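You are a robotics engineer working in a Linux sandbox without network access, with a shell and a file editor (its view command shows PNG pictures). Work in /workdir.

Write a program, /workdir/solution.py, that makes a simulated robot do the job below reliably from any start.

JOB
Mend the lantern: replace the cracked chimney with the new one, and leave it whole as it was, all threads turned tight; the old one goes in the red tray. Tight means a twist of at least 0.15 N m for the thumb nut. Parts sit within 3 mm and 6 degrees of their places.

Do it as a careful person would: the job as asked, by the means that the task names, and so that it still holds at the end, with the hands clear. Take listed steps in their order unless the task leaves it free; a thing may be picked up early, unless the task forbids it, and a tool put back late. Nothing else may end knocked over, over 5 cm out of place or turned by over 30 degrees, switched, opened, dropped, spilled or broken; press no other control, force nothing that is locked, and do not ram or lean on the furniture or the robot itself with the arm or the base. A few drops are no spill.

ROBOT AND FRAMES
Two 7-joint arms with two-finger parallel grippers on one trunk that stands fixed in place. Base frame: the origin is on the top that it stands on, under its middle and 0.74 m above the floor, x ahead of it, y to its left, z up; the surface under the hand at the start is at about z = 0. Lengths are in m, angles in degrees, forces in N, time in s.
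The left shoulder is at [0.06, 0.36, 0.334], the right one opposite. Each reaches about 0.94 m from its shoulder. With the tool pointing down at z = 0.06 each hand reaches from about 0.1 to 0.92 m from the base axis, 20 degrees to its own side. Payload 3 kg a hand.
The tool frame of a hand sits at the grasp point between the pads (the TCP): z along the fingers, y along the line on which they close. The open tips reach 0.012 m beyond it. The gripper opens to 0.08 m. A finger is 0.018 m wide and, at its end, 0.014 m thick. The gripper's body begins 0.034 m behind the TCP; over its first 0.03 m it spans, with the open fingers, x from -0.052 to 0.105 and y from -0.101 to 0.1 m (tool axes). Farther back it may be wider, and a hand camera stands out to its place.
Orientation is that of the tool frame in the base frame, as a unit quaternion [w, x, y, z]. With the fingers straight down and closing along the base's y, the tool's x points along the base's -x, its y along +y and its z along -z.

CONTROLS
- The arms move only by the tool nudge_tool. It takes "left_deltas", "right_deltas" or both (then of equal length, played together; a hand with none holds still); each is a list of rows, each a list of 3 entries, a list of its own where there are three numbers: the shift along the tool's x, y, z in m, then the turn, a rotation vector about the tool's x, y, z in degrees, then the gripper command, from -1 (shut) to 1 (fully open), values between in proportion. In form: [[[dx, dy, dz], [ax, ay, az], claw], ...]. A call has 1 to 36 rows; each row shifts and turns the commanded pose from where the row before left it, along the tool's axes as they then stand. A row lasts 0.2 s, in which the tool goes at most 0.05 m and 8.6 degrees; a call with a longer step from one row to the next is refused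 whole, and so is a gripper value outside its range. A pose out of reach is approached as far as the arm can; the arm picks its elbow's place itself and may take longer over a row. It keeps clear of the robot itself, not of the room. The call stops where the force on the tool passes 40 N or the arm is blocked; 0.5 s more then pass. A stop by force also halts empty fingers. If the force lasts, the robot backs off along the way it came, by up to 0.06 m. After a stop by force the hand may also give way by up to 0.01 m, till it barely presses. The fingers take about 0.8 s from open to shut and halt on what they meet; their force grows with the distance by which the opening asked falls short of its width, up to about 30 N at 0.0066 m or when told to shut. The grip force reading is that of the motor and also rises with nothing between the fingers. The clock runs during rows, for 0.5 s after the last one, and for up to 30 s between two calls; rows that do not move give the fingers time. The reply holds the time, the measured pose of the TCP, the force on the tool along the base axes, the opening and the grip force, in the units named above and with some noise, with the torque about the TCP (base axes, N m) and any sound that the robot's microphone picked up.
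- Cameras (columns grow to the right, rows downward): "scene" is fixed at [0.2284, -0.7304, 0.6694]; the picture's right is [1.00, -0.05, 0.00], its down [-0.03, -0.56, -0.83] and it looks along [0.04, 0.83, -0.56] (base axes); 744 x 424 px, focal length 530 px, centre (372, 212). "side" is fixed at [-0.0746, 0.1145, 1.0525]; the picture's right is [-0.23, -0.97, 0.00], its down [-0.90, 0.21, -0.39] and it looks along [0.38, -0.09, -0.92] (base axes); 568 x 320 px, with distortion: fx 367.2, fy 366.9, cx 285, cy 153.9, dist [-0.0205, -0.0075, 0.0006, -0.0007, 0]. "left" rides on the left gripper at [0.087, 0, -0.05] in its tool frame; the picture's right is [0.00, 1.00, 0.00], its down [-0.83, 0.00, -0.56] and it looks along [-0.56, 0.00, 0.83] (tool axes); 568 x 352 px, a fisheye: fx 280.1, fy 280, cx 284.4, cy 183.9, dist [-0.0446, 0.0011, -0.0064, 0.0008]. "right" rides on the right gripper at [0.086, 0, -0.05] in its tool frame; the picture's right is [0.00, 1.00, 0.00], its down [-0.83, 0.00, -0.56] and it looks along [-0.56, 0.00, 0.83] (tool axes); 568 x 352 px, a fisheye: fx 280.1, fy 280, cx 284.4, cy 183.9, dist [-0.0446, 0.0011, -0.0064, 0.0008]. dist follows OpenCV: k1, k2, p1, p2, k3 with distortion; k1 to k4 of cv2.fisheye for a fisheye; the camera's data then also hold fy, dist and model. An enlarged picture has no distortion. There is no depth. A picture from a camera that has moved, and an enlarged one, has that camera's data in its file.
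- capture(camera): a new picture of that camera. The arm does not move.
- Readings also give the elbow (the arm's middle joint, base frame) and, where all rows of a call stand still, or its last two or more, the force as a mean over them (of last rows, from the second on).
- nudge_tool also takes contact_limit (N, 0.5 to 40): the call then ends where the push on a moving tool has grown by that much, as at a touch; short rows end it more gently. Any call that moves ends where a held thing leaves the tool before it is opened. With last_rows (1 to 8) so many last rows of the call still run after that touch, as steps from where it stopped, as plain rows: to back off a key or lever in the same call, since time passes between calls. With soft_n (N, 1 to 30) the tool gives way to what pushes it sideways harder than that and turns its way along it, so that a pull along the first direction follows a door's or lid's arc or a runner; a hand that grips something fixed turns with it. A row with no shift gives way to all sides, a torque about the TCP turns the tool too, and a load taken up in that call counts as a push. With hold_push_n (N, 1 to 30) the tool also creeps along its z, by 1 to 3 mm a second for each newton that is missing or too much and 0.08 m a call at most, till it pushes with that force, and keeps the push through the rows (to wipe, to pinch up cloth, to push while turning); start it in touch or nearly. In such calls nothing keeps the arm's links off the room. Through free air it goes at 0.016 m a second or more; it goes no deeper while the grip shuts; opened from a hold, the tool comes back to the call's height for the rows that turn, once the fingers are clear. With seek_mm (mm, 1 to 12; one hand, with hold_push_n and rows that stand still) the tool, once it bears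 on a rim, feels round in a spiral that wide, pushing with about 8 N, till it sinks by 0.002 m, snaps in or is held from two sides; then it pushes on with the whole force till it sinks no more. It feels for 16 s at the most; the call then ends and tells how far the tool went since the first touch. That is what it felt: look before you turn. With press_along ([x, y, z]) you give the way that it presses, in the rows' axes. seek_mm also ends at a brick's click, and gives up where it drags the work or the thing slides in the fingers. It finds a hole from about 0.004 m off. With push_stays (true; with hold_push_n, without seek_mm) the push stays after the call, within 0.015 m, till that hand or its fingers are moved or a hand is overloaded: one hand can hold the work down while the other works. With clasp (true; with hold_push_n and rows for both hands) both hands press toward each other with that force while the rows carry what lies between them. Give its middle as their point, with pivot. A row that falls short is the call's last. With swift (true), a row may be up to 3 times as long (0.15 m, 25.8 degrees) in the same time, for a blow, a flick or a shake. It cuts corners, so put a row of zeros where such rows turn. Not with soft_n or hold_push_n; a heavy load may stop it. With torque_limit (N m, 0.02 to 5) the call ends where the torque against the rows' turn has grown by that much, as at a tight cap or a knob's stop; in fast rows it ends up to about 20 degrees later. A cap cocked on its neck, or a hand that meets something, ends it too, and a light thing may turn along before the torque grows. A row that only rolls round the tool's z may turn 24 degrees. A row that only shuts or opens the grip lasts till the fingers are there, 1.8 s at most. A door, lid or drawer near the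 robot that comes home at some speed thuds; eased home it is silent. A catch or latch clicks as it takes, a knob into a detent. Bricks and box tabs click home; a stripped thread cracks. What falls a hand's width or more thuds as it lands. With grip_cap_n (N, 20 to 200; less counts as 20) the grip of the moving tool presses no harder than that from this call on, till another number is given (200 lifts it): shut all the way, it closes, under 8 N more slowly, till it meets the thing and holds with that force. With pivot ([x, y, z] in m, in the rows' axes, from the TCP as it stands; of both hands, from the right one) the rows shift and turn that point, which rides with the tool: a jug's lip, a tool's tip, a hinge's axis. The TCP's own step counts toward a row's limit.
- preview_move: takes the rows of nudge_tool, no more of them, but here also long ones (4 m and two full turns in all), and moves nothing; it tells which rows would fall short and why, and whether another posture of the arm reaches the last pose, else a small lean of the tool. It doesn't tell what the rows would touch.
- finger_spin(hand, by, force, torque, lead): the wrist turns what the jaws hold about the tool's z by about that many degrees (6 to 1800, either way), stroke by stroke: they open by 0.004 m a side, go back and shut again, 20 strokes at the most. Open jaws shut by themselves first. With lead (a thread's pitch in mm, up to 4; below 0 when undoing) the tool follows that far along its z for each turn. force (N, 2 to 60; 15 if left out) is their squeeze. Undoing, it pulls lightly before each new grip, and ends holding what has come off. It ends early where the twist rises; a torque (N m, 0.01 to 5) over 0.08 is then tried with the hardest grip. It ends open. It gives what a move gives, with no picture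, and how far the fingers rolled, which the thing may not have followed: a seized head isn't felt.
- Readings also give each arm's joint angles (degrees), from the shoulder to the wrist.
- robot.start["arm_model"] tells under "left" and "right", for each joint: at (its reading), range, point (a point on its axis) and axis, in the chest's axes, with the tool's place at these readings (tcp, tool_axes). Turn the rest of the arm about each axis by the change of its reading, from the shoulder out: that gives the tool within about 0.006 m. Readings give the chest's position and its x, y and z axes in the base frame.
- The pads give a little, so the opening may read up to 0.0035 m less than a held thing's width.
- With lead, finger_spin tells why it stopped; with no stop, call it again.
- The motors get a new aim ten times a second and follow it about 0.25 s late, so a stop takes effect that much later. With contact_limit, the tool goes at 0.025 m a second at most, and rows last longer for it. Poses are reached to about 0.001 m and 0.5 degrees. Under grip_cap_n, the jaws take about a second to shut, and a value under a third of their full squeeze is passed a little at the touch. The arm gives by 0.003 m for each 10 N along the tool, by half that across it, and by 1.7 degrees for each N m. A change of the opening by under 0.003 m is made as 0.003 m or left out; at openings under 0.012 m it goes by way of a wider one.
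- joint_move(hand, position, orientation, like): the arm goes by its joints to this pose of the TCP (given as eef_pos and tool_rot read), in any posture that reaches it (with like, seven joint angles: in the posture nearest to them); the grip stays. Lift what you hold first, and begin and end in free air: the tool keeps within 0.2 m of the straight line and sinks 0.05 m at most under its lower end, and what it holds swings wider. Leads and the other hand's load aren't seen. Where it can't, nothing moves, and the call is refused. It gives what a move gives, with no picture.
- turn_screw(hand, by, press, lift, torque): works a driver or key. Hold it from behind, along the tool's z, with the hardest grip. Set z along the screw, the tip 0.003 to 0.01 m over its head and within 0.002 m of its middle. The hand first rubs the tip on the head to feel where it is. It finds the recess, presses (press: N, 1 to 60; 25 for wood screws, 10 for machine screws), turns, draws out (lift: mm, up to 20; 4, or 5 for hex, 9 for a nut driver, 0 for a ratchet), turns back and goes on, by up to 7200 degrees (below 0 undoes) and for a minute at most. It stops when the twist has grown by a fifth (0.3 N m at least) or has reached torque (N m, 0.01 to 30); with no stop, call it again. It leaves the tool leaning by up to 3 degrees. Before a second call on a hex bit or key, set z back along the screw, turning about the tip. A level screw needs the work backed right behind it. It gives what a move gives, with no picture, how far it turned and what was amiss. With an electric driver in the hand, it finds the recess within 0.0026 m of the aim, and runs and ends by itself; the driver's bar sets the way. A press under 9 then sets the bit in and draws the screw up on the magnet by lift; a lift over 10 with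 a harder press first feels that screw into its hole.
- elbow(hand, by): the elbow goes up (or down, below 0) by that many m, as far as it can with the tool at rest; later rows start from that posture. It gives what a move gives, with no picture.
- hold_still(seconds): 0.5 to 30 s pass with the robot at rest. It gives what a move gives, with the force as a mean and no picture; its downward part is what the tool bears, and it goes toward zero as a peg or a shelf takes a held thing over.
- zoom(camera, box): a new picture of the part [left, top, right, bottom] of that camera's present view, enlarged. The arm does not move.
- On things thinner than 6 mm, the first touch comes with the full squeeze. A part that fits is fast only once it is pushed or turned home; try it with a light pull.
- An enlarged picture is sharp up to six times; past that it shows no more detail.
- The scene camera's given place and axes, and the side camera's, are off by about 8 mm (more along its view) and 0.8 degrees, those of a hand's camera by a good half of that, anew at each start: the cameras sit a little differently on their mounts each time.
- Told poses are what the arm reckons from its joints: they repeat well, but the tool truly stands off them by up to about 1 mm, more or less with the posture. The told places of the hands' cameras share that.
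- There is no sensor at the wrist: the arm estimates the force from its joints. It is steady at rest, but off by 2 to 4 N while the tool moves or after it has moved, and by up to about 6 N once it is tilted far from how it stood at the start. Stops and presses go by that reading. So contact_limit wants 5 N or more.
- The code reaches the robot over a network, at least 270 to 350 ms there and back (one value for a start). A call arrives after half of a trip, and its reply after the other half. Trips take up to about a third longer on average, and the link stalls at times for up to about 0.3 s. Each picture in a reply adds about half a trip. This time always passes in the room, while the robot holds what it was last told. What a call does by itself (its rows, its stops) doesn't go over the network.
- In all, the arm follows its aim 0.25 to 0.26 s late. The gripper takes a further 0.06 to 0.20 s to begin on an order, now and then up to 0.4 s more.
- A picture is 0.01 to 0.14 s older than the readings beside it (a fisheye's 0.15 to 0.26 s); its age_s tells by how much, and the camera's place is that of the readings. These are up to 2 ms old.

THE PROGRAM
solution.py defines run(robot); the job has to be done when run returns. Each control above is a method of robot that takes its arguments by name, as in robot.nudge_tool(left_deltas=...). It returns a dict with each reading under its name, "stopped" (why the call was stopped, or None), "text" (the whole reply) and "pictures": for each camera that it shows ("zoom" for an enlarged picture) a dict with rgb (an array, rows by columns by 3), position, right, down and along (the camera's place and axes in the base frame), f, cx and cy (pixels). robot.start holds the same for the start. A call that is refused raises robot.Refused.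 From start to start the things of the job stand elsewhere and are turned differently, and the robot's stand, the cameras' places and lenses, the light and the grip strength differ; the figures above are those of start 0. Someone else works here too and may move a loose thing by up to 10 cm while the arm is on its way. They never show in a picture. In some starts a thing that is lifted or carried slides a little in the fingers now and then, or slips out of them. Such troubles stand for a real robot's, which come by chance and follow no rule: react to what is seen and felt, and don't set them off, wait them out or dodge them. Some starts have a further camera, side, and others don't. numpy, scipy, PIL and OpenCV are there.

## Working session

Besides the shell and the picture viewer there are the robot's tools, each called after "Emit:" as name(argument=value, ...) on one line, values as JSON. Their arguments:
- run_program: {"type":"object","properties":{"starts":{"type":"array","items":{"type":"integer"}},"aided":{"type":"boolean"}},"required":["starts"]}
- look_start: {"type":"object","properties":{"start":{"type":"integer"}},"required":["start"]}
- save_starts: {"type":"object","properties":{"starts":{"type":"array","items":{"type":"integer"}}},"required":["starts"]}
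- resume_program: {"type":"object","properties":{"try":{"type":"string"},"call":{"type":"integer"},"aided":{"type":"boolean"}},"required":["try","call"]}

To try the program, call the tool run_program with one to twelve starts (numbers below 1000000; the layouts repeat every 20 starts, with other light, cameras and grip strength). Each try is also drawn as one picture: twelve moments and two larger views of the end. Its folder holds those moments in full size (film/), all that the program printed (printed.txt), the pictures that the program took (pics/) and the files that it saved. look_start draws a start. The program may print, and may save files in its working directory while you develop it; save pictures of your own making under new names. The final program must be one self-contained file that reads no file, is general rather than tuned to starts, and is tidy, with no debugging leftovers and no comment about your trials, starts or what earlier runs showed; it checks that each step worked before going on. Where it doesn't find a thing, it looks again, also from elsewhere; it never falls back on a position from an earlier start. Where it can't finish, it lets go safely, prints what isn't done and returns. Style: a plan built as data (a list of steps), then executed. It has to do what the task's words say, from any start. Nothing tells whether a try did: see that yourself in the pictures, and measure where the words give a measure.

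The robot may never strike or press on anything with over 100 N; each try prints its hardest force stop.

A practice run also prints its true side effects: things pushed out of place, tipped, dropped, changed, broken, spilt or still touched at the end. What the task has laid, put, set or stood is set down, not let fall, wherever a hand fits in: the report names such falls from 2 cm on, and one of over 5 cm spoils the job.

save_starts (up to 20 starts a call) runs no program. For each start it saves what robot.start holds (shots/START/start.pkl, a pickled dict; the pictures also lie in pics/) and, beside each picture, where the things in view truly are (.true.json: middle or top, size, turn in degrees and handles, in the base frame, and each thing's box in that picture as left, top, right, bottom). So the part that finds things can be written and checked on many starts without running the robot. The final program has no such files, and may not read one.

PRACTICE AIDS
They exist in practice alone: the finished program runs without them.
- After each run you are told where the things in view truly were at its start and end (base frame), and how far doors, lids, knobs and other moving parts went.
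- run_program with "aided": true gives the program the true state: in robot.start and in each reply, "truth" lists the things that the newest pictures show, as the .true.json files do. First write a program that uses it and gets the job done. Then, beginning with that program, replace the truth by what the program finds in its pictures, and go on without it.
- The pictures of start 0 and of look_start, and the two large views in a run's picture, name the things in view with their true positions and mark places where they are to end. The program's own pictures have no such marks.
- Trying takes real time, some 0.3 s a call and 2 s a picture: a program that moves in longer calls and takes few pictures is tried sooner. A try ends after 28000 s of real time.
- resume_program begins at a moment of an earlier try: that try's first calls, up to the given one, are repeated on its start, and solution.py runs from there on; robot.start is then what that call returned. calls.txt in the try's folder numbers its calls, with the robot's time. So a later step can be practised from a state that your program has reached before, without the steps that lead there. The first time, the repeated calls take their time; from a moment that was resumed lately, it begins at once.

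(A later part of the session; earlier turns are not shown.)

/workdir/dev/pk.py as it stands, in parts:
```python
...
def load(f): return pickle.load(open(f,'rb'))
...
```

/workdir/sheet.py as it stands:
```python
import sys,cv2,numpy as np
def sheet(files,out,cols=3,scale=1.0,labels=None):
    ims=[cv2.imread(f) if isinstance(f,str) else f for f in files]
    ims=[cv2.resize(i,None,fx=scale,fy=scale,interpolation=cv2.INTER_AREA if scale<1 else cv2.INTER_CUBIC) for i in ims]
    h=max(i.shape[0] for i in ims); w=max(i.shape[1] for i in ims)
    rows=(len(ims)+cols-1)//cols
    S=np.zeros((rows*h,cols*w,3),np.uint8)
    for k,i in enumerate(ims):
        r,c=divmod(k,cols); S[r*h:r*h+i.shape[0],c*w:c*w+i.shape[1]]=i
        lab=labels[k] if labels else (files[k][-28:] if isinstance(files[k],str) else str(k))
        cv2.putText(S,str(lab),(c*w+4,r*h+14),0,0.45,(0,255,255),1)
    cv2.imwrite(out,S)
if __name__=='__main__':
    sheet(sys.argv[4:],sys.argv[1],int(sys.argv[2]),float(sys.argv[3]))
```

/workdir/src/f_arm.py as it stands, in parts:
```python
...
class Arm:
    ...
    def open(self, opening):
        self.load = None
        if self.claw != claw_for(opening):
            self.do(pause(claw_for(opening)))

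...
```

```bash
cd /workdir && cat src/a_geom.py src/b_view.py src/c_shapes.py
```

```text
import itertools
from collections import namedtuple
from contextlib import suppress

import cv2
import numpy as np
from scipy import ndimage
from scipy.spatial.transform import Rotation

MM = 0.001
UP = np.array([0.0, 0.0, 1.0])


class Trouble(Exception):
    """A step did not come out as it should."""


def require(condition, complaint):
    if not condition:
        raise Trouble(complaint)


# ---------------------------------------------------------------- geometry
# A pose is [x, y, z, yaw, pitch, roll] (m, degrees) of the middle of a part's underside.

def pose_at(xy, z, yaw=0.0):
    return np.array([xy[0], xy[1], z, yaw, 0.0, 0.0])


def axes_of(pose):
    return Rotation.from_euler("ZYX", pose[3:], degrees=True).as_matrix()


def placed(pose, points):
    return np.asarray(points) @ axes_of(pose).T + pose[:3]


def tilt_of(pose):
    return np.hypot(pose[4], pose[5])


def at(xy, z):
    return np.array([xy[0], xy[1], z], float)


def heading(angle):
    return np.stack([np.cos(np.radians(angle)), np.sin(np.radians(angle)), np.zeros_like(angle)], -1)


def bearing(vector):
    return np.degrees(np.arctan2(vector[..., 1], vector[..., 0]))


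def wrapped(angle, period=360.0):
    return (angle + period / 2) % period - period / 2


def apart(a, b):
    return np.hypot(a[..., 0] - b[..., 0], a[..., 1] - b[..., 1])


def ramp(value, low, high):
    return np.clip((value - low) / (high - low), 0.0, 1.0)


# ---------------------------------------------------------------- pictures

class Camera:
    """A camera as it was told. mount corrects it: a shift (m) and a turn (degrees) in its own axes."""

    def __init__(self, picture, mount=np.zeros(6)):
        self.picture = picture
        self.size = np.array(picture["rgb"].shape[1::-1])
        self.set_mount(mount)

    def set_mount(self, mount):
        told = np.column_stack([self.picture[key] for key in ("right", "down", "along")])
        self.eye = self.picture["position"] + told @ mount[:3]
        self.axes = told @ Rotation.from_rotvec(mount[3:], degrees=True).as_matrix()

    def project(self, points):
        cam = self.picture
        x, y, z = np.moveaxis((points - self.eye) @ self.axes, -1, 0)
        k = cam.get("dist")
        if cam.get("model") == "fisheye":
            r = np.hypot(x, y) + 1e-9
            t = np.minimum(np.arctan2(r, z), 1.4)
            bend = t * (1 + k[0] * t**2 + k[1] * t**4 + k[2] * t**6 + k[3] * t**8) / r
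            x, y = x * bend, y * bend
        else:
            x, y = x / np.maximum(z, 1e-3), y / np.maximum(z, 1e-3)
            if k is not None:
                r2 = np.minimum(x * x + y * y, 2.0)
                bend = 1 + k[0] * r2 + k[1] * r2**2 + k[4] * r2**3
                x, y = x * bend, y * bend
        return np.stack([cam["f"] * x + cam["cx"], cam.get("fy", cam["f"]) * y + cam["cy"]], -1)

    def shows(self, pixels, margin=2.0):
        return np.all((pixels > margin) & (pixels < self.size - 1 - margin), axis=-1)

    def scale(self, point):
        """Pixels to the metre at a point."""
        side = np.cross(point - self.eye, self.axes[:, 1])
        ends = self.project(np.array([point, point + MM * side / np.linalg.norm(side)]))
        return np.linalg.norm(ends[1] - ends[0]) / MM


class View(Camera):
    """A camera with its picture."""

    def __init__(self, picture, mount=np.zeros(6)):
        super().__init__(picture, mount)
        self.log = np.log(picture["rgb"].astype(np.float32) + 12)
        red, green, blue = cv2.split(self.log)
        self.tones = cv2.merge([(red + green + blue) / 3, 1.2 * (red - green), 0.8 * (green - blue)])

    def smooth(self, sigma):
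        return cv2.GaussianBlur(self.tones, (0, 0), sigma)

    def grain(self, sigma):
        """Edge directions as (cos 2a, sin 2a), fading where there is no edge."""
        tones = self.smooth(sigma)
        gx, gy = (cv2.Sobel(tones, cv2.CV_32F, *d, scale=sigma / 8) for d in ((1, 0), (0, 1)))
        xx, yy, xy = (gx * gx).sum(-1), (gy * gy).sum(-1), (gx * gy).sum(-1)
        return cv2.merge([xx - yy, 2 * xy]) / (xx + yy + 0.04**2)[..., None]

    def colour(self, name):
        """How well each pixel fits the named colour, from 0 to 1."""
        red, green, blue = cv2.split(cv2.GaussianBlur(self.log, (0, 0), 0.7))
        warm, yellow = red - green, green - blue
        if name == "green":
            return ramp(-warm, -0.02, 0.1) * ramp(yellow, 0.05, 0.13)
        if name == "red":
            return ramp(warm - yellow, 0.1, 0.3) * ramp(warm, 0.3, 0.45)
        if name == "wood":
            return (ramp(warm, 0.06, 0.13) * ramp(yellow, 0.22, 0.3) * ramp(warm - yellow, 0.1, 0.0)
                    * ramp(yellow, 0.85, 0.7) * ramp(green, 3.9, 4.2))
        if name == "not wood":
            return 1 - self.colour("wood")
        if name == "dark":
            return ramp(red, 4.85, 4.55) * ramp(warm, 0.2, 0.08)
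        window = {"pale": 21, "milky": 151, "brass": 45}[name]
        around = np.log(cv2.medianBlur(np.ascontiguousarray(self.picture["rgb"]), window) + np.float32(12))
        if name == "brass":
            return ramp(np.abs(self.log - around).max(-1), 0.08, 0.25) * ramp(yellow, 0.05, 0.15)
        return ramp(blue - around[..., 2], 0.04, 0.25 if name == "pale" else 0.5)


def sample(image, pixels):
    """Reads an image at a 2-d array of pixel positions."""
    return cv2.remap(image, pixels.astype(np.float32), None, cv2.INTER_LINEAR)


# ---------------------------------------------------------------- outlines of the parts
# An outline takes the camera's place in the part's frame and gives edge points with their directions.

PLATE = (0.072, 0.035, 0.004)   # the hood's plate: half length, half width, thickness
STUD_X = 0.056                  # from the lantern's middle to each stud
NUT_R, NUT_H = 0.012, 0.014
GLASS_R, GLASS_H, RIM_R = 0.0276, 0.123, 0.0015
# Heights in the whole lantern.
GLASS_Z, COLLAR_Z, HOOD_Z, NUT_Z, STUD_Z = 0.018, 0.0288, 0.142, 0.146, 0.153


def joined(*curves):
    return np.vstack([c[0] for c in curves]), np.vstack([c[1] for c in curves])


def kept(curve, keep):
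    return curve[0][keep], curve[1][keep]


def line(start, end, count):
    start, end = np.array(start, float), np.array(end, float)
    return np.linspace(start, end, count), np.tile((end - start) / np.linalg.norm(end - start), (count, 1))


def circle(radius, z, count, x=0.0):
    a = (np.arange(count) + 0.5) * 2 * np.pi / count
    return (np.column_stack([x + radius * np.cos(a), radius * np.sin(a), np.full(count, z)]),
            np.column_stack([-np.sin(a), np.cos(a), np.zeros(count)]))


def near_half(curve, eye):
    """The part of a circle on a round body that faces the camera."""
    points = curve[0]
    return kept(curve, ((points - points.mean(0)) * (eye - points))[:, :2].sum(1) > 0)


def rod(curve, radius, eye):
    """The two borders of a round rod that runs along the curve."""
    points, tangents = curve
    across = np.cross(tangents, points - eye)
    across *= radius / (np.linalg.norm(across, axis=1, keepdims=True) + 1e-12)
    return joined((points + across, tangents), (points - across, tangents))


def slab(half_x, half_y, low, high, eye, corner, pitch):
    """A flat box's border: its lower edge where the side faces the camera, else its upper edge."""
    sides = []
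    for axis, sign in itertools.product((0, 1), (1, -1)):
        out, run = ((half_x, half_y), (half_y, half_x))[axis]
        z = low if sign * eye[axis] > out else high
        ends = [np.r_[np.roll([sign * out, s * (run - corner)], axis), z] for s in (-1, 1)]
        sides.append(line(*ends, int(2 * run / pitch)))
    return joined(*sides)


def hood_outline(eye):
    return joined(slab(PLATE[0], PLATE[1], 0.0, PLATE[2], eye, 2 * MM, 2 * MM),
                  circle(0.0192, 0.0345, 36), near_half(circle(0.027, PLATE[2], 36), eye))


def stud_outline(eye, x=0.0):
    """A stud's tip and shank, from the nut's seat up."""
    return joined(circle(0.002, STUD_Z - NUT_Z, 24, x), rod(line([x, 0, 1 * MM], [x, 0, 5 * MM], 10), 0.003, eye))


def studs_outline(eye):
    return joined(stud_outline(eye, -STUD_X), stud_outline(eye, STUD_X))


def foot_outline(eye):
    curves = [slab(0.0745, 0.0495, 0.0025, 0.0145, eye, 8 * MM, 4 * MM),
              circle(0.0361, COLLAR_Z, 60), circle(0.0321, COLLAR_Z, 60)]
    for x in (-STUD_X, STUD_X):
        curves += [circle(0.002, STUD_Z, 12, x), rod(line([x, 0, 0.144], [x, 0, 0.151], 7), 0.003, eye),
                   rod(line([x, 0, 0.11], [x, 0, 0.14], 7), 0.0054, eye)]
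    return joined(*curves)


def nut_outline(eye, face=0.01051):
    rim = circle(NUT_R, NUT_H - 1.2 * MM, 96)
    if eye[2] < 1.3 * np.hypot(eye[0], eye[1]):
        sides = rod(line(3 * MM * UP, 12 * MM * UP, 12), NUT_R + 0.15 * MM, eye)
        return joined(circle(face, NUT_H, 96), near_half(rim, eye), sides)
    rim, base = (circle(NUT_R - 0.3 * MM, z, 96) for z in (NUT_H - 1.2 * MM, 0.5 * MM))
    return joined(circle(face, NUT_H, 96), near_half(rim, -eye), near_half(base, eye))


def upturned_outline(eye):
    """A nut with its hole upward."""
    return joined(nut_outline(eye, face=0.0109), circle(0.0032, NUT_H, 96))


def on_side(curve, height):
    """A curve around z, laid over so that it goes around a line along x at that height."""
    return curve[0][:, ::-1] + height * UP, curve[1][:, ::-1]


def on_edge_outline(eye):
    """A nut that stands like a wheel, with its axis along x."""
    middle, half = NUT_R * UP, NUT_H / 2
    rims = [on_side(circle(NUT_R - 0.5 * MM, x, 96), NUT_R) for x in (-half, half)]
    shown = [kept(rim, ((rim[0] - middle) * (eye - rim[0]))[:, 1:].sum(1) > 0) for rim in rims]
    return joined(*(rim if side * eye[0] > half else part for side, rim, part in zip((-1, 1), rims, shown)),
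                  rod(line(middle - [5 * MM, 0, 0], middle + [5 * MM, 0, 0], 16), NUT_R, eye))


def top_rim_outline(eye):
    return rod(circle(GLASS_R, GLASS_H - RIM_R, 72), RIM_R, eye)


def bottom_rim_outline(eye):
    return rod(circle(GLASS_R, RIM_R, 72), RIM_R, eye)


def lying_outline(eye):
    """A chimney on its side, along x."""
    middle, half = (GLASS_R + RIM_R) * UP, GLASS_H / 2 - RIM_R
    rims = on_side(joined(circle(GLASS_R, -half, 48), circle(GLASS_R, half, 48)), middle[2])
    return joined(rod(rims, RIM_R, eye), rod(line(middle - [0.055, 0, 0], middle + [0.055, 0, 0], 48), GLASS_R + 0.8 * MM, eye))


# cell: the grain of the search for the outline; sure: the least share of it that has to lie on edges.
Shape = namedtuple("Shape", "outline cell sure")
# A patch is a flat area of one colour: its height on the part and its signed distance from the border.
Patch = namedtuple("Patch", "colour z distance margin")
# How a part is held: the TCP's height on it, the opening beforehand, the opening on it, the squeeze (N),
# and the shape that shows where it hangs.
Grip = namedtuple("Grip", "z opening width squeeze shape")
# A kind of thing in one posture. period: the turn after which it looks the same (0 if round); radius: the room
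# that it takes up; turn and lean: how far these may be from what its patches show.
Kind = namedtuple("Kind", "shape patches period radius grip turn lean", defaults=[None, 0, 0])


def box_patch(colour, z, half_x, half_y):
    return Patch(colour, z, lambda u, v: np.maximum(abs(u) - half_x, abs(v) - half_y), 0.016)


def ring_patch(colour, z, radius, half_width, margin):
    return Patch(colour, z, lambda u, v: abs(np.hypot(u, v) - radius) - half_width, margin)


HOOD_SHAPE = Shape(hood_outline, 2 * MM, 0.3)
NUT_SHAPE = Shape(nut_outline, 0.7 * MM, 0.55)
STUD_SHAPE = Shape(stud_outline, 0.5 * MM, 0.55)
STUDS_SHAPE = Shape(studs_outline, 0.6 * MM, 0.5)
PLATE_PATCH = box_patch("green", PLATE[2], *PLATE[:2])

LANTERN = Kind(HOOD_SHAPE, [PLATE_PATCH, box_patch("not wood", 0.01 - HOOD_Z, 0.075, 0.05)], period=180, radius=0.08)
HOOD = Kind(HOOD_SHAPE, [PLATE_PATCH], period=180, radius=0.08, grip=Grip(0.065, 0.024, 0.0038, 200, HOOD_SHAPE), turn=8, lean=6)
FOOT = Kind(Shape(foot_outline, 2 * MM, 0.25), [box_patch(colour, 0.012, 0.075, 0.05) for colour in ("dark", "not wood")],
            period=180, radius=0.08, turn=8)
NUT = Kind(NUT_SHAPE, [ring_patch("brass", 0.012, 0.0, 0.012, 0.012)],
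           period=0, radius=0.012, grip=Grip(0.015, 0.032, 0.0227, 200, NUT_SHAPE))
LEANING_NUT = NUT._replace(shape=Shape(nut_outline, 1.2 * MM, 0.65), lean=24)
UPTURNED_NUT = NUT._replace(shape=Shape(upturned_outline, 0.7 * MM, 0.5))
NUT_ON_EDGE = NUT._replace(shape=Shape(on_edge_outline, 1.2 * MM, 0.5), period=180, turn=90)
CHIMNEY = Kind(Shape(top_rim_outline, 1.2 * MM, 0.3),
               [ring_patch("pale", z, GLASS_R, 0.002, 0.008) for z in (GLASS_H - RIM_R,) * 2 + (RIM_R,)],
               period=0, radius=0.03, grip=Grip(0.109, 0.08, 0.0573, 23, Shape(bottom_rim_outline, 1.2 * MM, 0.3)))
LYING_CHIMNEY = Kind(Shape(lying_outline, 1.5 * MM, 0.3), [box_patch("milky", 0.03, GLASS_H / 2 + 0.003, 0.029)],
                     period=180, radius=0.065, grip=CHIMNEY.grip, turn=8, lean=12)
TRAY = Kind(None, [box_patch("red", 0.02, 0.085, 0.085)], period=90, radius=0.03)
```

```bash
cd /workdir && cat src/d_fit.py src/e_table.py dev/harness.py dev/ed.py build.sh dev/mkresume.py
```

```text
# ---------------------------------------------------------------- fitting outlines

Match = namedtuple("Match", "view points pixels normals weights scale")
Fit = namedtuple("Fit", "pose quality match")


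class Slack(namedtuple("Slack", "reach rise turn lean", defaults=[0.0, 0.0])):
    """How far a pose may be from its guess: sideways and in height (m), in yaw and in lean (degrees)."""

    def spread(self):
        return np.array([self.reach, self.reach, self.rise, self.turn, self.lean, self.lean])


def outline_in(view, shape, pose):
    """The shape's outline as this camera sees it: points on the part, their pixels and normals."""
    points, tangents = shape.outline((view.eye - pose[:3]) @ axes_of(pose))
    pixels = view.project(placed(pose, points))
    along = view.project(placed(pose, points + 0.1 * MM * tangents)) - pixels
    along /= np.linalg.norm(along, axis=1, keepdims=True) + 1e-12
    return points, pixels, along[:, ::-1] * [1, -1]


def search(view, shape, pose, slack):
    """The pose on a grid around the given one whose outline best follows the edges."""
    def steps(span, step):
        count = int(span / step + 0.4)
        return np.arange(-count, count + 1) * step

    def agreement(turned):
        points, _, normals = outline_in(view, shape, turned)
        nx, ny = normals[::2].T
        seen = sample(grain, view.project(placed(turned, points[::2]) + shifts[:, None]))
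        return (seen[..., 0] * (nx * nx - ny * ny) + seen[..., 1] * 2 * nx * ny).mean(1)

    grain = view.grain(max(1.0, 0.5 * shape.cell * view.scale(pose[:3])))
    outline = outline_in(view, shape, pose)[0]
    ray = view.eye - placed(pose, outline.mean(0))
    sideways, leans = steps(slack.reach, shape.cell), steps(slack.lean, 12)
    shifts = np.array(list(itertools.product(sideways, sideways, steps(slack.rise, 3 * shape.cell))))
    shifts = shifts @ np.array([[1, 0, 0], [0, 1, 0], ray / ray[2]])
    yaws = steps(slack.turn, np.degrees(shape.cell / np.abs(outline[:, :2]).max()))
    turns = [pose + [0, 0, 0, *angles] for angles in itertools.product(yaws, leans, leans)]
    scores = np.array([agreement(turned) for turned in turns])
    best_turn, best_shift = np.unravel_index(scores.argmax(), scores.shape)
    return turns[best_turn] + np.r_[shifts[best_shift], 0, 0, 0]


def match_edges(view, shape, pose, reach):
    """Pairs each point of the outline with the clearest edge within reach of it."""
    points, pixels, normals = outline_in(view, shape, pose)
    scale = view.scale(placed(pose, points.mean(0)))
    step = max(reach * scale / 5, 0.6)
    offsets = np.arange(-7, 8) * step
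    tones = sample(view.smooth(max(0.8, step)), pixels[:, None] + offsets[:, None] * normals[:, None])
    edge = np.linalg.norm(tones[:, 2:] - tones[:, :-2], axis=-1)
    before, here, after = edge[:, :-2], edge[:, 1:-1], edge[:, 2:]
    merit = here * ((here >= before) & (here > after)) * np.exp(-0.5 * (np.arange(-5, 6) / 3.0) ** 2)
    pick = np.arange(len(points)), merit.argmax(1)
    fine = 0.5 * (before[pick] - after[pick]) / np.minimum(before[pick] - 2 * here[pick] + after[pick], -1e-6)
    found = pixels + ((pick[1] - 5 + np.clip(fine, -1, 1)) * step)[:, None] * normals
    weights = ramp(here[pick], 0.02, 0.12) * (merit[pick] > 0) * view.shows(pixels, 7 * step)
    return Match(view, points, found, normals, weights, scale)


def misfits(matches, pose):
    """How far (m) each matched edge lies from the outline."""
    return np.concatenate([((m.view.project(placed(pose, m.points)) - m.pixels) * m.normals).sum(1) / m.scale
                           for m in matches])


def least_squares(residuals, weights, guess, prior, spread, tolerances):
    """Robust Gauss-Newton; each unknown is held to its prior by its spread, or fixed if that is 0."""
    free = np.flatnonzero(spread)
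    x = np.array(guess, float)
    for tolerance in tolerances:
        r = residuals(x)
        slopes = np.column_stack([(residuals(x + 1e-3 * spread * (np.arange(len(x)) == i)) - r) / 1e-3 for i in free])
        w = weights / (1 + (r / tolerance) ** 2) ** 2 / max(2 * tolerance, 0.4 * MM) ** 2
        normal = slopes.T @ (slopes * w[:, None]) + np.eye(len(free))
        x[free] -= spread[free] * np.linalg.solve(normal, slopes.T @ (w * r) + (x - prior)[free] / spread[free])
    return x


def quality_of(match, pose):
    """The share of the outline that lies on an edge, for the direction in which it is least."""
    on_edge = match.weights * (np.abs(misfits([match], pose)) < max(0.35 * MM, 0.8 / match.scale))
    counted = match.normals * np.where(match.view.shows(match.pixels), 1.0, 0.5)[:, None]
    ratio = np.linalg.solve(counted.T @ counted, match.normals.T @ (match.normals * on_edge[:, None]))
    return np.linalg.eigvals(ratio).real.min()


def measure(view, shape, guess, slack):
    """Draws the shape's outline onto the edges of a view, looking less far each round."""
    pose = prior = search(view, shape, guess, slack)
    lean = min(slack.lean, 6)
    for reach in np.geomspace((1.5 + 0.3 * lean) * shape.cell, 0.7 * MM, 4 + int(lean / 2)):
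        match = match_edges(view, shape, pose, reach)
        pose = least_squares(lambda p: misfits([match], p), match.weights, pose, prior, slack.spread(),
                             [0.8 * reach, 0.5 * reach, 0.5 * reach])
    return Fit(pose, quality_of(match, pose), match)


def agreed(fits, slack):
    """The pose that best suits the fits to several views."""
    matches = [fit.match for fit in fits]
    weights = np.concatenate([fit.match.weights * (abs(misfits([fit.match], fit.pose)) < 0.5 * MM) for fit in fits])
    return least_squares(lambda p: misfits(matches, p), weights, fits[0].pose, fits[0].pose, 4 * slack.spread(), [2 * MM] * 2)


def fit_mount(matches, pose, mount):
    """The camera's true place on the hand, from several views of a part that stood level at a known height."""
    def residuals(x):
        for m in matches:
            m.view.set_mount(x[6:])
        return misfits(matches, x[:6])

    spread = np.array([0.05, 0.05, 0.7 * MM, 10, 0.15, 0.15, 6 * MM, 6 * MM, 6 * MM, 0.7, 0.7, 0.7])
    weights = np.concatenate([m.weights for m in matches])
    x = least_squares(residuals, weights, np.r_[pose, mount], np.r_[pose, np.zeros(6)], spread,
                      np.array([20, 5, 2, 1, 0.5, 0.4, 0.4, 0.4]) * MM)
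    residuals(x)
    return x[:6], x[6:]


# ---------------------------------------------------------------- searching by colour

def flattened(view, image, xs, ys, z):
    """The image as it falls on the level plane at height z; 0 where the picture ends."""
    points = np.stack(np.broadcast_arrays(xs[:, None], ys[None], z), -1)
    pixels = view.project(points)
    return sample(image, pixels) * view.shows(pixels)


def stencil(patch, yaw, cell):
    """Weights that give 1 on the patch's colour with none of it around, and 0 on an even area."""
    span = np.arange(-int(0.145 / cell), int(0.145 / cell) + 1) * cell
    c, s, _ = heading(yaw)
    distance = patch.distance(c * span[:, None] + s * span, c * span - s * span[:, None])
    inside = ramp(distance, cell / 2, -cell / 2)
    around = (distance > cell) * (distance < patch.margin)
    return (inside / inside.sum() - around / around.sum()).astype(np.float32)


def scan(views, kind, z, middle, reach, count=4):
    """The likeliest poses of a kind of thing that stands at height z within reach of the middle."""
    cell = 2.5 * MM
    xs, ys = (np.arange(c - r - 0.1, c + r + 0.1, cell) for c, r in zip(middle[:2], np.broadcast_to(reach, 2)))
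    yaws = np.arange(0, max(kind.period, 1), 10)
    stencils = [[stencil(patch, yaw, cell) for patch in kind.patches] for yaw in yaws]
    scores = []
    for view in views:
        flats = [flattened(view, view.colour(p.colour), xs, ys, z + p.z) for p in kind.patches]
        scores.append([np.mean([cv2.filter2D(f, -1, s, borderType=cv2.BORDER_CONSTANT)
                                for f, s in zip(flats, turned)], 0) for turned in stencils])
    scores = np.clip(scores, 0, None)
    if len(views) > 1:
        scores = ndimage.maximum_filter(scores, (1, 1, 7, 7)) + 0.2 * scores
    scores = scores.mean(0)
    border = int(0.1 / cell)
    open_to = np.pad(np.ones((len(xs) - 2 * border, len(ys) - 2 * border), bool), border)
    found = []
    for _ in range(count):
        k, i, j = np.unravel_index((scores * open_to).argmax(), scores.shape)
        found.append((pose_at((xs[i], ys[j]), z, yaws[k]), scores[k, i, j]))
        open_to &= np.hypot(xs[:, None] - xs[i], ys - ys[j]) > min(2 * kind.radius, 0.05)
    return found


# ---------------------------------------------------------------- room on the table

class Table:
    """A map of the table: where a camera sees the wood, nothing stands in its line of sight.

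    The things that the job moves about are passed to its methods as others.
    """

    CELL = 0.01
    XS, YS = np.arange(-0.1, 1.0, CELL), np.arange(-0.8, 0.8, CELL)

    def __init__(self, views):
        def shown(z, *colours):
            flats = [flattened(view, view.colour(colour), self.XS, self.YS, z) for view in views for colour in colours]
            return ndimage.binary_opening(np.max(flats, 0) > 0.5, iterations=2)

        def distance_from(cells):
            return ndimage.distance_transform_edt(~cells) * self.CELL

        bare = shown(0.0, "wood")
        hidden = ~bare & ~shown(0.09, "wood", "red")
        solid = ndimage.binary_propagation(ndimage.binary_erosion(hidden, iterations=5, border_value=1), mask=hidden)
        overhanging = ~shown(0.18, "wood", "red") & (distance_from(solid) < 0.06)
        self.from_edge, self.from_tall = distance_from(~bare), distance_from(solid | overhanging)
        self.cells = np.stack(np.broadcast_arrays(self.XS[:, None], self.YS, 0.0), -1)

    def give_up(self, spot):
        """Marks a spot that turned out not to be bare."""
        self.from_edge = np.minimum(self.from_edge, apart(self.cells, spot) - 0.03)

    def room(self, points, others=()):
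        """How far each point is from anything tall."""
        index = np.moveaxis(points - self.cells[0, 0], -1, 0)[:2] / self.CELL
        gaps = [apart(points, thing.pose) - thing.kind.radius for thing in others if thing.kind is not NUT]
        return np.min([ndimage.map_coordinates(self.from_tall, index, order=1), *gaps], 0)

    def room_along(self, start, end):
        return self.room(np.linspace(start[:3], end[:3], 20)).min()

    def hand_room(self, points, yaws, others):
        """The gap between anything tall and the gripper's two ends, its camera and its front."""
        corners = ((0, 0.02), (90, 0.07), (180, 0.07), (270, 0.07))
        return np.min([self.room(points + out * heading(yaws + turn), others) for turn, out in corners], 0) - 0.04

    def free_spot(self, arm, radius, others, near, taker=None):
        """A bare spot with room for a thing, the hand and the wrist, where the taker can get at it as well.

        Gives the room to spare, the spot and the hand's yaw.
        """
        taker = taker or arm
        nearest, farthest = (0.44, 0.66) if arm.tilt else (0.31, 0.73)
        reach, takers_reach = apart(self.cells, arm.shoulder) + 1e-6, apart(self.cells, taker.shoulder)
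        back = (arm.shoulder - self.cells) * [1, 1, 0] / reach[..., None]
        turns = np.arange(-90, 91, 15)[:, None, None]
        yaws = arm.easy_yaw(self.cells) + turns
        limits = [self.from_edge - radius - 0.03, reach - nearest, farthest - reach, takers_reach - 0.31, 0.73 - takers_reach,
                  self.cells[..., 0] - 0.18, *(self.cells[..., 1] * each.side + 0.22 for each in (arm, taker)),
                  *(apart(self.cells, thing.pose) - thing.kind.radius - radius - 0.05 for thing in others),
                  *(self.room(self.cells + length * back, others) - 0.06 for length in (0.1, 0.17))]
        leaning = np.array([0.0, 0.1, 0.2]) * np.sin(np.radians(arm.tilt))
        hand = [self.hand_room(self.cells + out * heading(yaws), yaws, others) for out in set(leaning)]
        spare = np.minimum(np.min(limits, 0), np.min(hand, 0))
        merit = np.minimum(spare, 0.05) - 0.03 * apart(self.cells, near) - 5e-5 * abs(turns)
        best = np.unravel_index(merit.argmax(), merit.shape)
        return spare[best], self.cells[best[1:]], yaws[best]


# ================================================================ dev harness (not in the final file)
import pickle as _pk, time as _time, traceback as _tb, sys as _sys, zlib as _zl, base64 as _b64
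np.set_printoptions(precision=2, suppress=True, linewidth=220)
_S = dict(t=0.0, call=0, pic=0, truth={}, fits=[], job=None, step='', states=[])
_KINDS = {n: v for n, v in globals().items() if isinstance(v, Kind)}
def _kname(kind): return [n for n, v in _KINDS.items() if v is kind][0]
def _mm(p): return np.r_[np.array(p[:3]) * 1000, p[3:]].round(1).tolist()
def _log(*a):
    with open('log.txt', 'a') as f: f.write(f"{_S['call']:4d} {_S['t']:6.1f} " + ' '.join(str(x) for x in a) + '\n')
class _Robot:
    def __init__(s, r, start=None): s._r = r; s.start = start or r.start; s.Refused = r.Refused
    def __getattr__(s, name):
        fn = getattr(s._r, name)
        def call(**k):
            try: r = fn(**k)
            except s.Refused as e: _log('REFUSED', name, e); raise
            _S['call'] += 1; _S['t'] = r.get('t', _S['t'])
            for p in (r.get('pictures') or {}).values(): _S['pic'] += 1; p['idx'] = _S['pic']; p['call'] = _S['call']
            if 'truth' in r: _S['truth'] = r.pop('truth') or []
            hs = [k['hand']] if 'hand' in k else [h for h in SIDES if h + '_deltas' in k]
            for h in hs:
                a = _S['job'].arms[h]; w, x, y, z = r[h + '_tool_rot']; R = Rotation.from_quat([x, y, z, w]).as_matrix()
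                extra = {q: v for q, v in r.items() if not q.startswith(('left_', 'right_', 'chest', 'pict', 'text', 'stopped', 'arm_m')) and q != 't'}
                _log(name[:5], h[0], len(k.get(h + '_deltas', [])), ('d' + str(_mm(a.aim_axes @ k[h + '_deltas'][0][0]))) if len(k.get(h + '_deltas', [])) == 1 else '', {q: v for q, v in k.items() if 'deltas' not in q and q != 'hand'} or '', _mm(r[h + '_eef_pos']), f"y{wrapped(bearing(R[:, 1]) - 90):.1f}" + (f" t{a.tilt:.0f}" if a.tilt else '') + f" j7={r[h + '_joint angles'][6]}",
                     'F', r[h + '_ft_force'], 'Tz', r[h + '_wrist_torque'][2], 'gap', r[h + '_finger_gap'], r[h + '_finger_force'], r['stopped'] or '', extra or '', r['text'][:260].replace('\n', ' ') if name != 'nudge_tool' or 'out of reach' in r['text'] else '')
            return r
        return call
def _true_near(pose, shape):
    names = {'nut': ['thumb nut'], 'hood': ['lantern hood'], 'foot': ['lantern foot'], 'stud': ['lantern foot'], 'studs': ['lantern foot']}.get(shape, ['new chimney', 'cracked chimney'])
    c = []
    for t in _S['truth']:
        if t['name'] in names and 'centre' in t:
            p = np.r_[t['centre'][:2], NUT_Z if shape == 'studs' else t['foot_top_z'][0], t['yaw'], t['tilt'], 0]
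            c += [np.r_[p[:2] + s * STUD_X * heading(p[3])[:2], NUT_Z, p[3:]] for s in (1, -1)] if shape == 'stud' else [p]
    return min(c, key=lambda p: np.linalg.norm(p[:3] - pose[:3])) if c else None
def _callers():
    f, out = _sys._getframe(2), []
    while f and len(out) < 2:
        if f.f_code.co_name not in ('glance', 'sight', '<lambda>'): out.append(f.f_code.co_name)
        f = f.f_back
    return '<'.join(out)
def _err(pose, t): return '' if t is None else f"err {_mm(pose - t)[:3]} {wrapped(pose[3] - t[3], 180):.0f} tilt {t[4]}"
_measure = measure
def measure(view, shape, guess, slack):
    f = _measure(view, shape, guess, slack); name = shape.outline.__name__[:-8]; t = _true_near(f.pose, name)
    hand = min(SIDES, key=lambda h: np.linalg.norm(_S['job'].arms[h].tcp - view.eye))
    _S['fits'].append(dict(calls=[view.picture['call']], pics=[view.picture['idx']], shape=name, cell=shape.cell, guess=guess.copy(), slack=tuple(slack), pose=f.pose.copy(), q=f.quality, truth=t, step=_S['step'], mount=_S['job'].arms[hand].mount.copy(), hand=hand, by=_callers()))
    _log('   FIT', name, 'pic', view.picture['idx'], f'q={f.quality:.2f}', _mm(f.pose), 'moved', _mm(f.pose - guess)[:4], _err(f.pose, t))
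    return f
_agreed = agreed
def agreed(fits, slack):
    pose = _agreed(fits, slack); last = _S['fits'][-1]
    _S['fits'].append({**last, 'pose': pose.copy(), 'by': 'AGREED ' + last['by'], 'pics': [f.match.view.picture['idx'] for f in fits], 'agreed': True})
    _log('   AGREED', _mm(pose), _err(pose, last['truth'])); return pose
_scan = scan
def scan(views, kind, z, middle, reach, *a):
    out = _scan(views, kind, z, middle, reach, *a); name = _kname(kind)
    _S['fits'].append(dict(pics=[v.picture.get('idx') for v in views], shape='scan ' + name, out=[(p.copy(), s) for p, s in out], z=z, middle=np.array(middle), step=_S['step']))
    _log('   SCAN', name, [v.picture.get('idx') for v in views], ' '.join(f'{_mm(p[:4])}:{s:.2f}' for p, s in out[:3])); return out
_free_spot = Table.free_spot
def _spot(s, arm, *a):
    out = _free_spot(s, arm, *a); _log('   SPOT', arm.hand, f'{out[0] * 1000:.0f}', _mm(out[1]), f'{out[2]:.0f}'); return out
Table.free_spot = _spot
_init = Trouble.__init__
def _trouble(s, *a): _init(s, *a); _log('TROUBLE', *a)
Trouble.__init__ = _trouble
def _slim(p): return {**p, 'rgb': np.zeros_like(p['rgb'])}
def _state(job, index):
    arms = {h: {**{k: v for k, v in vars(a).items() if k not in ('robot', 'table', 'load', 'first_picture')}, 'load': a.load and a.load.name, 'first_picture': (_slim(a.first_picture[0]), *a.first_picture[1:])} for h, a in job.arms.items()}
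    things = [{**vars(t), 'kind': _kname(t.kind), 'kinds': None} for t in job.things]
    start = {**{k: v for k, v in job.robot.start.items() if k not in ('truth', 'pictures')}, 'pictures': {n: _slim(p) for n, p in job.robot.start['pictures'].items()}}
    return _zl.compress(_pk.dumps(dict(index=index, call=_S['call'], arms=arms, things=things, start=start, table=job.table and vars(job.table))))
def _restore(job, st):
    for t, v in zip(job.things, st['things']): vars(t).update({**v, 'kind': _KINDS[v['kind']], 'kinds': t.kinds})
    job.table = Table.__new__(Table); vars(job.table).update(st['table'])
    for h, a in job.arms.items():
        vars(a).update(st['arms'][h]); a.table = job.table; a.load = next((t for t in job.things if t.name == a.load), None)
_Job, _PLAN = Job, PLAN
def Job(robot):
    _S['job'] = _Job(robot)
    if _S.get('resume'): _restore(_S['job'], _S['resume'])
    return _S['job']
def _save(): _pk.dump(_S['fits'], open('fits.pkl', 'wb')); _pk.dump(_S['states'], open('states.pkl', 'wb'))
_attempt = attempt
def attempt(job, step):
    _S['step'] = step.words; _log('=====', step.words)
    if step in _PLAN: _S['states'].append((_PLAN.index(step), _S['call'], _state(job, _PLAN.index(step))))
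    ok = _attempt(job, step); _save()
    return ok
_run = run
def run(robot):
    global PLAN
    start = None
    if '_RESUME' in globals():
        st = _S['resume'] = _pk.loads(_zl.decompress(_b64.b64decode(_RESUME))); start = st['start']; _S['call'] = st['call']
        PLAN = _PLAN[st['index']:globals().get('_UNTIL')]
    if '_TWEAK' in globals(): PLAN = _TWEAK(PLAN)
    try: _run(_Robot(robot, start))
    except Exception: _log(_tb.format_exc()); print(_tb.format_exc()[-700:])
    _save()
def edit(path, *pairs):
    s=open(path).read()
    for a,b in pairs:
        assert s.count(a)==1,(path,a,s.count(a))
        s=s.replace(a,b)
    open(path,'w').write(s)
def between(path,start,end,new):
    s=open(path).read(); assert s.count(start)==1,(path,start,s.count(start)); i=s.index(start); j=s.index(end,i) if end else len(s)
    open(path,'w').write(s[:i]+new+s[j:])
#!/bin/bash
# build.sh [final]
cd /workdir
if [ "$1" = final ]; then cat src/*.py > solution.py; else cat src/*.py dev/harness.py $@ > solution.py; fi
python3 dev/undef.py; python3 -c "exec(open('solution.py').read())" && wc -l solution.py
# mkresume.py RUN index [until] -> dev/_state.py ; prints the call number
import sys, base64; sys.path.insert(0,'/workdir/dev')
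from pk import *
for index,call,blob in load(f'/workdir/runs/{sys.argv[1]}/states.pkl'):
    if index==int(sys.argv[2]):
        open('/workdir/dev/_state.py','w').write(f"_RESUME = {base64.b64encode(blob)!r}\n_UNTIL = {sys.argv[3] if len(sys.argv)>3 else None}\n"); print('call',call,len(blob))
```

```bash
cd /workdir && sed -n '/# Finding/,/def sight(/p' src_022/g_bench.py; sed -n '/def put_on_hood/,/# The end/p' src_022/h_job.py; ls runs | tail -30; cat lg.sh
```

```text
    # Finding

    def overview(self):
        """Pictures of the whole table, from both hands and the fixed cameras."""
        x, y, z, yaw = next(self.outlooks)
        for arm in self.arms.values():
            arm.travel(np.array([x, y * arm.side, 0]), yaw * arm.side, z)
        fixed = [name for name in self.robot.start["pictures"] if name not in SIDES]
        return ([arm.look() for arm in self.arms.values()]
                + [View(self.robot.capture(camera=name)["pictures"][name]) for name in fixed])

    def sightings(self, views, thing, z, middle=(0.48, 0.0), reach=(0.42, 0.58)):
        """The likely kinds and poses of a thing, best first, leaving out where its twin stands."""
        twins = [other for other in self.others(thing) if other.kinds[0] is thing.kinds[0]]
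        found = [(score * (1.0 if self.table.room(pose[None, :3])[0] > 0 else 0.5), kind, pose)
                 for kind in thing.kinds for pose, score in scan(views, kind, z, middle, reach)
                 if score > LIKELY and all(apart(pose, twin.pose) > 1.5 * twin.kind.radius for twin in twins)]
        return [(kind, pose) for _, kind, pose in sorted(found, key=lambda entry: -entry[0])]

    def guesses(self, arm, thing):
        """Where a thing may be: where it was, then what shows around there, then all over the table."""
        def around(place, turn):
            arm.travel(place, arm.easy_yaw(place) + turn, LOOK_Z)
            return self.sightings([arm.look()], thing, place[2], place, 0.2)[:2]

        last = thing.pose
        if thing.kind.shape:
            yield thing.kind, last
        for turn in (0, 90, -90):
            yield from around(last, turn)
        leads = self.sightings(self.overview(), thing, last[2])
        self.use(arm)
        for _, lead in leads[:4]:
            yield from around(lead, 0)

    def find(self, arm, thing):
        """Finds a thing afresh and leaves the hand high above it."""
        last = thing.kind, thing.pose
        for thing.kind, guess in self.guesses(arm, thing):
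            try:
                thing.pose = self.look_closely(arm, thing, guess)
                return thing.pose
            except Trouble:
                thing.kind, thing.pose = last
                arm.check_load()
        raise Trouble(f"the {thing.name} is not to be found")

    def look_closely(self, arm, thing, guess):
        if thing.kind.shape is None:
            return guess
        arm.travel(guess, self.working_yaw(arm, thing, guess))
        may_lean = thing.kind.grip and guess[2] < COLLAR_Z
        pose = self.sight(arm, thing.name, thing.kind.shape, guess, thing.slack(0.012, 0.01, 8, 6 if may_lean else 0))
        if tilt_of(pose) < 2.5:
            pose[4:] = 0
        pose[3] = thing.pose[3] + wrapped(pose[3] - thing.pose[3], 180)
        return pose

    def sight(self, arm, name, shape, guess, slack, move=None):
    def put_on_hood(self):
        hood = self.hood
        arm = self.arm_for(hood.pose, self.foot.pose, self.foot.pose)
        foot = self.find_lantern(arm)
        self.fetch(arm, hood)
        yaw = self.working_yaw(arm, hood, foot)
        aside = 0.075 * heading(yaw + 90)
        arm.travel(foot[:3] + aside, yaw)
        studs = self.sight(arm, "pair of studs", STUDS_SHAPE, pose_at(foot, NUT_Z, foot[3]), Slack(5 * MM, 2 * MM, 2),
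                           lambda: arm.travel(foot[:3] - aside, yaw))
        self.sight_load(arm)
        require(tilt_of(arm.load_pose()) < 3, "the hood hangs askew")
        self.put(arm, at(studs, HOOD_Z), arm.yaw + wrapped(studs[3] - arm.load_pose()[3], 180), 0.5 * MM)
        pose = self.sight_again(arm, hood, lambda: arm.turn(np.copysign(90, arm.yaw - arm.easy_yaw(foot))), lean=2)
        hood.pose = pose_at(pose, HOOD_Z, pose[3])
        require(abs(pose[2] - HOOD_Z) < 2 * MM and tilt_of(pose) < 1.5, "the hood does not lie flat")

    # The end
018_start2
018_start5
018_start6
018_start7
018_start8
019_start20
019_start21
019_start25
020_start20
020_start21
020_start22
020_start23
020_start24
020_start25
020_start26
020_start27
021_start0
022_start28
022_start29
022_start30
022_start31
022_start32
022_start33
022_start34
022_start35
022_start36
022_start37
022_start38
022_start39
023_start32
#!/bin/bash
# lg.sh run from to  (call numbers)
awk -v a=$2 -v b=$3 '$1>=a && $1<=b' runs/$1/log.txt | sed -E 's/\{"(left|right) joints allow[^}]*\}//; s/; the commanded pose is now the measured one//; s/stopped in row/STOP/; s/the force on the tool changed by as much as was asked/touch/; s/\{.contact_limit.: ([0-9]+)\}/cl\1/; s/\{.grip_cap_n.: ([0-9]+)\}/cap\1/; s/, /,/g; s/ +/ /g; s/,0\.0,0\.0\]/]/g; s/nudge //' | cut -c1-${4:-170}
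```

```bash
cd /workdir && ls runs/022_start33 && cat runs/022_start33/printed.txt | head -20; tail -5 runs/022_start33/log.txt; ls start0 start0/pics; python3 -c "
import json;d=json.load(open('shots/0/pics/000_side.true.json')) if __import__('os').path.exists('shots/0/pics/000_side.true.json') else None
print(d)" | head -c 3000
```

```text
calls.txt
film
film.png
fits.pkl
log.txt
pics
printed.txt
solution.py
states.pkl
The lantern is mended.
 626 1354.0    FIT top_rim pic 214 q=0.80 [732.5, -18.8, 6.2, 112.5, 0.0, 0.0] moved [0.1, 0.1, 0.1, 0.0] err [0.5, 1.2, 1.2] 5 tilt 0.0
 627 1355.9 nudge r 2   [732.3, -19.2, 357.0] y71.9 j7=-40.3 F [-1.3, -0.1, -1.2] Tz 0.06 gap 0.0321 0.1  {"right joints allow a turn about the tool's z of": [170.0, -170.0]} 
 628 1355.9    SCAN TRAY [215] [732.5, -20.0, 0.0, 0.0]:0.86 [682.5, -17.5, 0.0, 0.0]:0.44 [730.0, -70.0, 0.0, 0.0]:0.43
 628 1355.9 ===== take the hands clear
 629 1360.2 nudge r 13   [400.1, -400.4, 449.4] y89.7 j7=-97.1 F [-0.5, 0.6, -0.3] Tz -0.04 gap 0.0321 0.0  {"right joints allow a turn about the tool's z of": [280.0, -180.0]} 
start0:
pics

start0/pics:
000_left.json
000_left.png
000_right.json
000_right.png
000_scene.json
000_scene.png
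000_side.json
000_side.png
{'time_s': 0.0, 'things': [{'name': 'lantern foot', 'centre': [0.21, 0.037, 0.077], 'size': [0.15, 0.1, 0.153], 'yaw': -95.0, 'tilt': 0, 'foot_top_z': [0.0, 0.153], 'box': [260, 193, 316, 223]}, {'name': 'new chimney', 'centre': [0.341, -0.267, 0.067], 'size': [0.058, 0.057, 0.123], 'yaw': -102.0, 'tilt': 0, 'foot_top_z': [0.005, 0.128], 'box': [363, 115, 391, 151]}, {'name': 'lantern hood', 'centre': [0.21, 0.037, 0.179], 'size': [0.144, 0.07, 0.074], 'yaw': -95.0, 'tilt': 0, 'foot_top_z': [0.142, 0.216], 'box': [259, 172, 318, 205]}, {'name': 'thumb nut', 'centre': [0.214, 0.092, 0.153], 'size': [0.024, 0.024, 0.014], 'yaw': -95.0, 'tilt': 0, 'foot_top_z': [0.146, 0.16], 'box': [262, 186, 271, 196]}, {'name': 'thumb nut', 'centre': [0.205, -0.019, 0.153], 'size': [0.024, 0.024, 0.014], 'yaw': -95.0, 'tilt': 0, 'foot_top_z': [0.146, 0.16], 'box': [305, 180, 314, 190]}, {'name': 'cracked chimney', 'centre': [0.21, 0.037, 0.08], 'size': [0.058, 0.057, 0.123], 'yaw': -95.0, 'tilt': 0, 'foot_top_z': [0.018, 0.141], 'box': [278, 201, 298, 211]}, {'name': 'red tray', 'top': [0.363, 0.279, 0.005], 'size': [0.156, 0.156], 'yaw': -105.0}, {'name': 'lantern leaflet', 'centre': [0.595, -0.075, 0.133], 'size': [0.42, 0.193, 0.265], 'yaw': -93.0, 'tilt': 0, 'foot_top_z': [0.0, 0.265], 'box': [217, 17, 364, 122]}, {'name': 'red tray', 'centre': [0.363, 0.279, 0.015], 'size': [0.17, 0.17, 0.03], 'yaw': -105.0, 'tilt': 0, 'foot_top_z': [0.0, 0.03], 'box': [164, 144, 228, 201]}, {'name': 'spares tray', 'centre': [0.318, -0.231, 0.006], 'size': [0.2, 0.2, 0.011], 'yaw': -102.0, 'tilt': 0, 'foot_top_z': [0.0, 0.011], 'box': [330, 122, 399, 182]}]}
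```

```bash
cd /workdir && cat dev/pk.py; cat > dev/hoodyaw.py <<'E'
import sys,glob; sys.path.insert(0,'/workdir/dev')
from pk import *
for d in sorted(glob.glob('/workdir/runs/%s_start*'%sys.argv[1])):
    fits=load(d+'/fits.pkl')
    h=[(f['step'][:12],f['hand'][0],round(float(f['truth'][3]))) for f in fits if f['shape']=='hood' and f.get('truth') is not None]
    out=[]
    for x in h:
        if not out or abs(out[-1][2]-x[2])>3: out.append(x)
    print(d[-11:],out)
E
python3 dev/hoodyaw.py 022; python3 dev/hoodyaw.py 020
```

```text
import pickle,glob,cv2,numpy as np,sys
sys.path.insert(0,'/workdir')
from sheet import sheet
def load(f): return pickle.load(open(f,'rb'))
def bgr(p): return np.ascontiguousarray(p['rgb'][...,::-1])
if __name__=='__main__':
    fs=sys.argv[3:]
    sheet([bgr(load(f)['pic']) for f in fs],'/workdir/v/a.png',int(sys.argv[1]),float(sys.argv[2]),[f[5:-4] for f in fs])
import json
def truths(s):
    T={}
    for f in sorted(glob.glob(f'/workdir/shots/{s%20}/pics/*.true.json')):
        for t in json.load(open(f))['things']:
            if 'centre' in t: T[t['name']]=t
    return T
def alltruth(d):
    T=truths(int(d.split('start')[1].strip('/')))
    for f in sorted(glob.glob(d+'/*.pkl'))[:12]:
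        for t in load(f).get('truth') or []:
            if 'centre' in t and t['name'] not in T: T[t['name']]=t
    return T
022_start28 [('calibrate th', 'l', -105), ('take off the', 'l', -47)]
022_start29 [('calibrate th', 'l', -82), ('take off the', 'l', -35)]
022_start30 [('calibrate th', 'l', -114)]
022_start31 [('calibrate th', 'l', -43), ('take off the', 'l', 57), ('put the hood', 'l', 137)]
022_start32 [('calibrate th', 'l', 71), ('take off the', 'r', 32), ('put the hood', 'r', 70), ('turn the sec', 'l', 66)]
022_start33 [('calibrate th', 'l', 156), ('unscrew the ', 'l', 152), ('take off the', 'l', 124), ('put the hood', 'l', 154)]
022_start34 [('calibrate th', 'l', 146), ('take off the', 'l', 131), ('put the hood', 'l', 147)]
022_start35 [('calibrate th', 'l', 56), ('take off the', 'r', 35), ('put the hood', 'r', 57)]
022_start36 [('calibrate th', 'l', -76), ('take off the', 'l', 45)]
022_start37 [('calibrate th', 'l', 114), ('take off the', 'l', 144), ('put the hood', 'l', 112)]
022_start38 [('calibrate th', 'l', 89), ('take off the', 'r', 36)]
022_start39 [('calibrate th', 'l', 119), ('take off the', 'l', 128), ('put the hood', 'l', 121)]
020_start20 []
020_start21 []
020_start22 []
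020_start23 []
020_start24 []
020_start25 []
020_start26 []
020_start27 []
```

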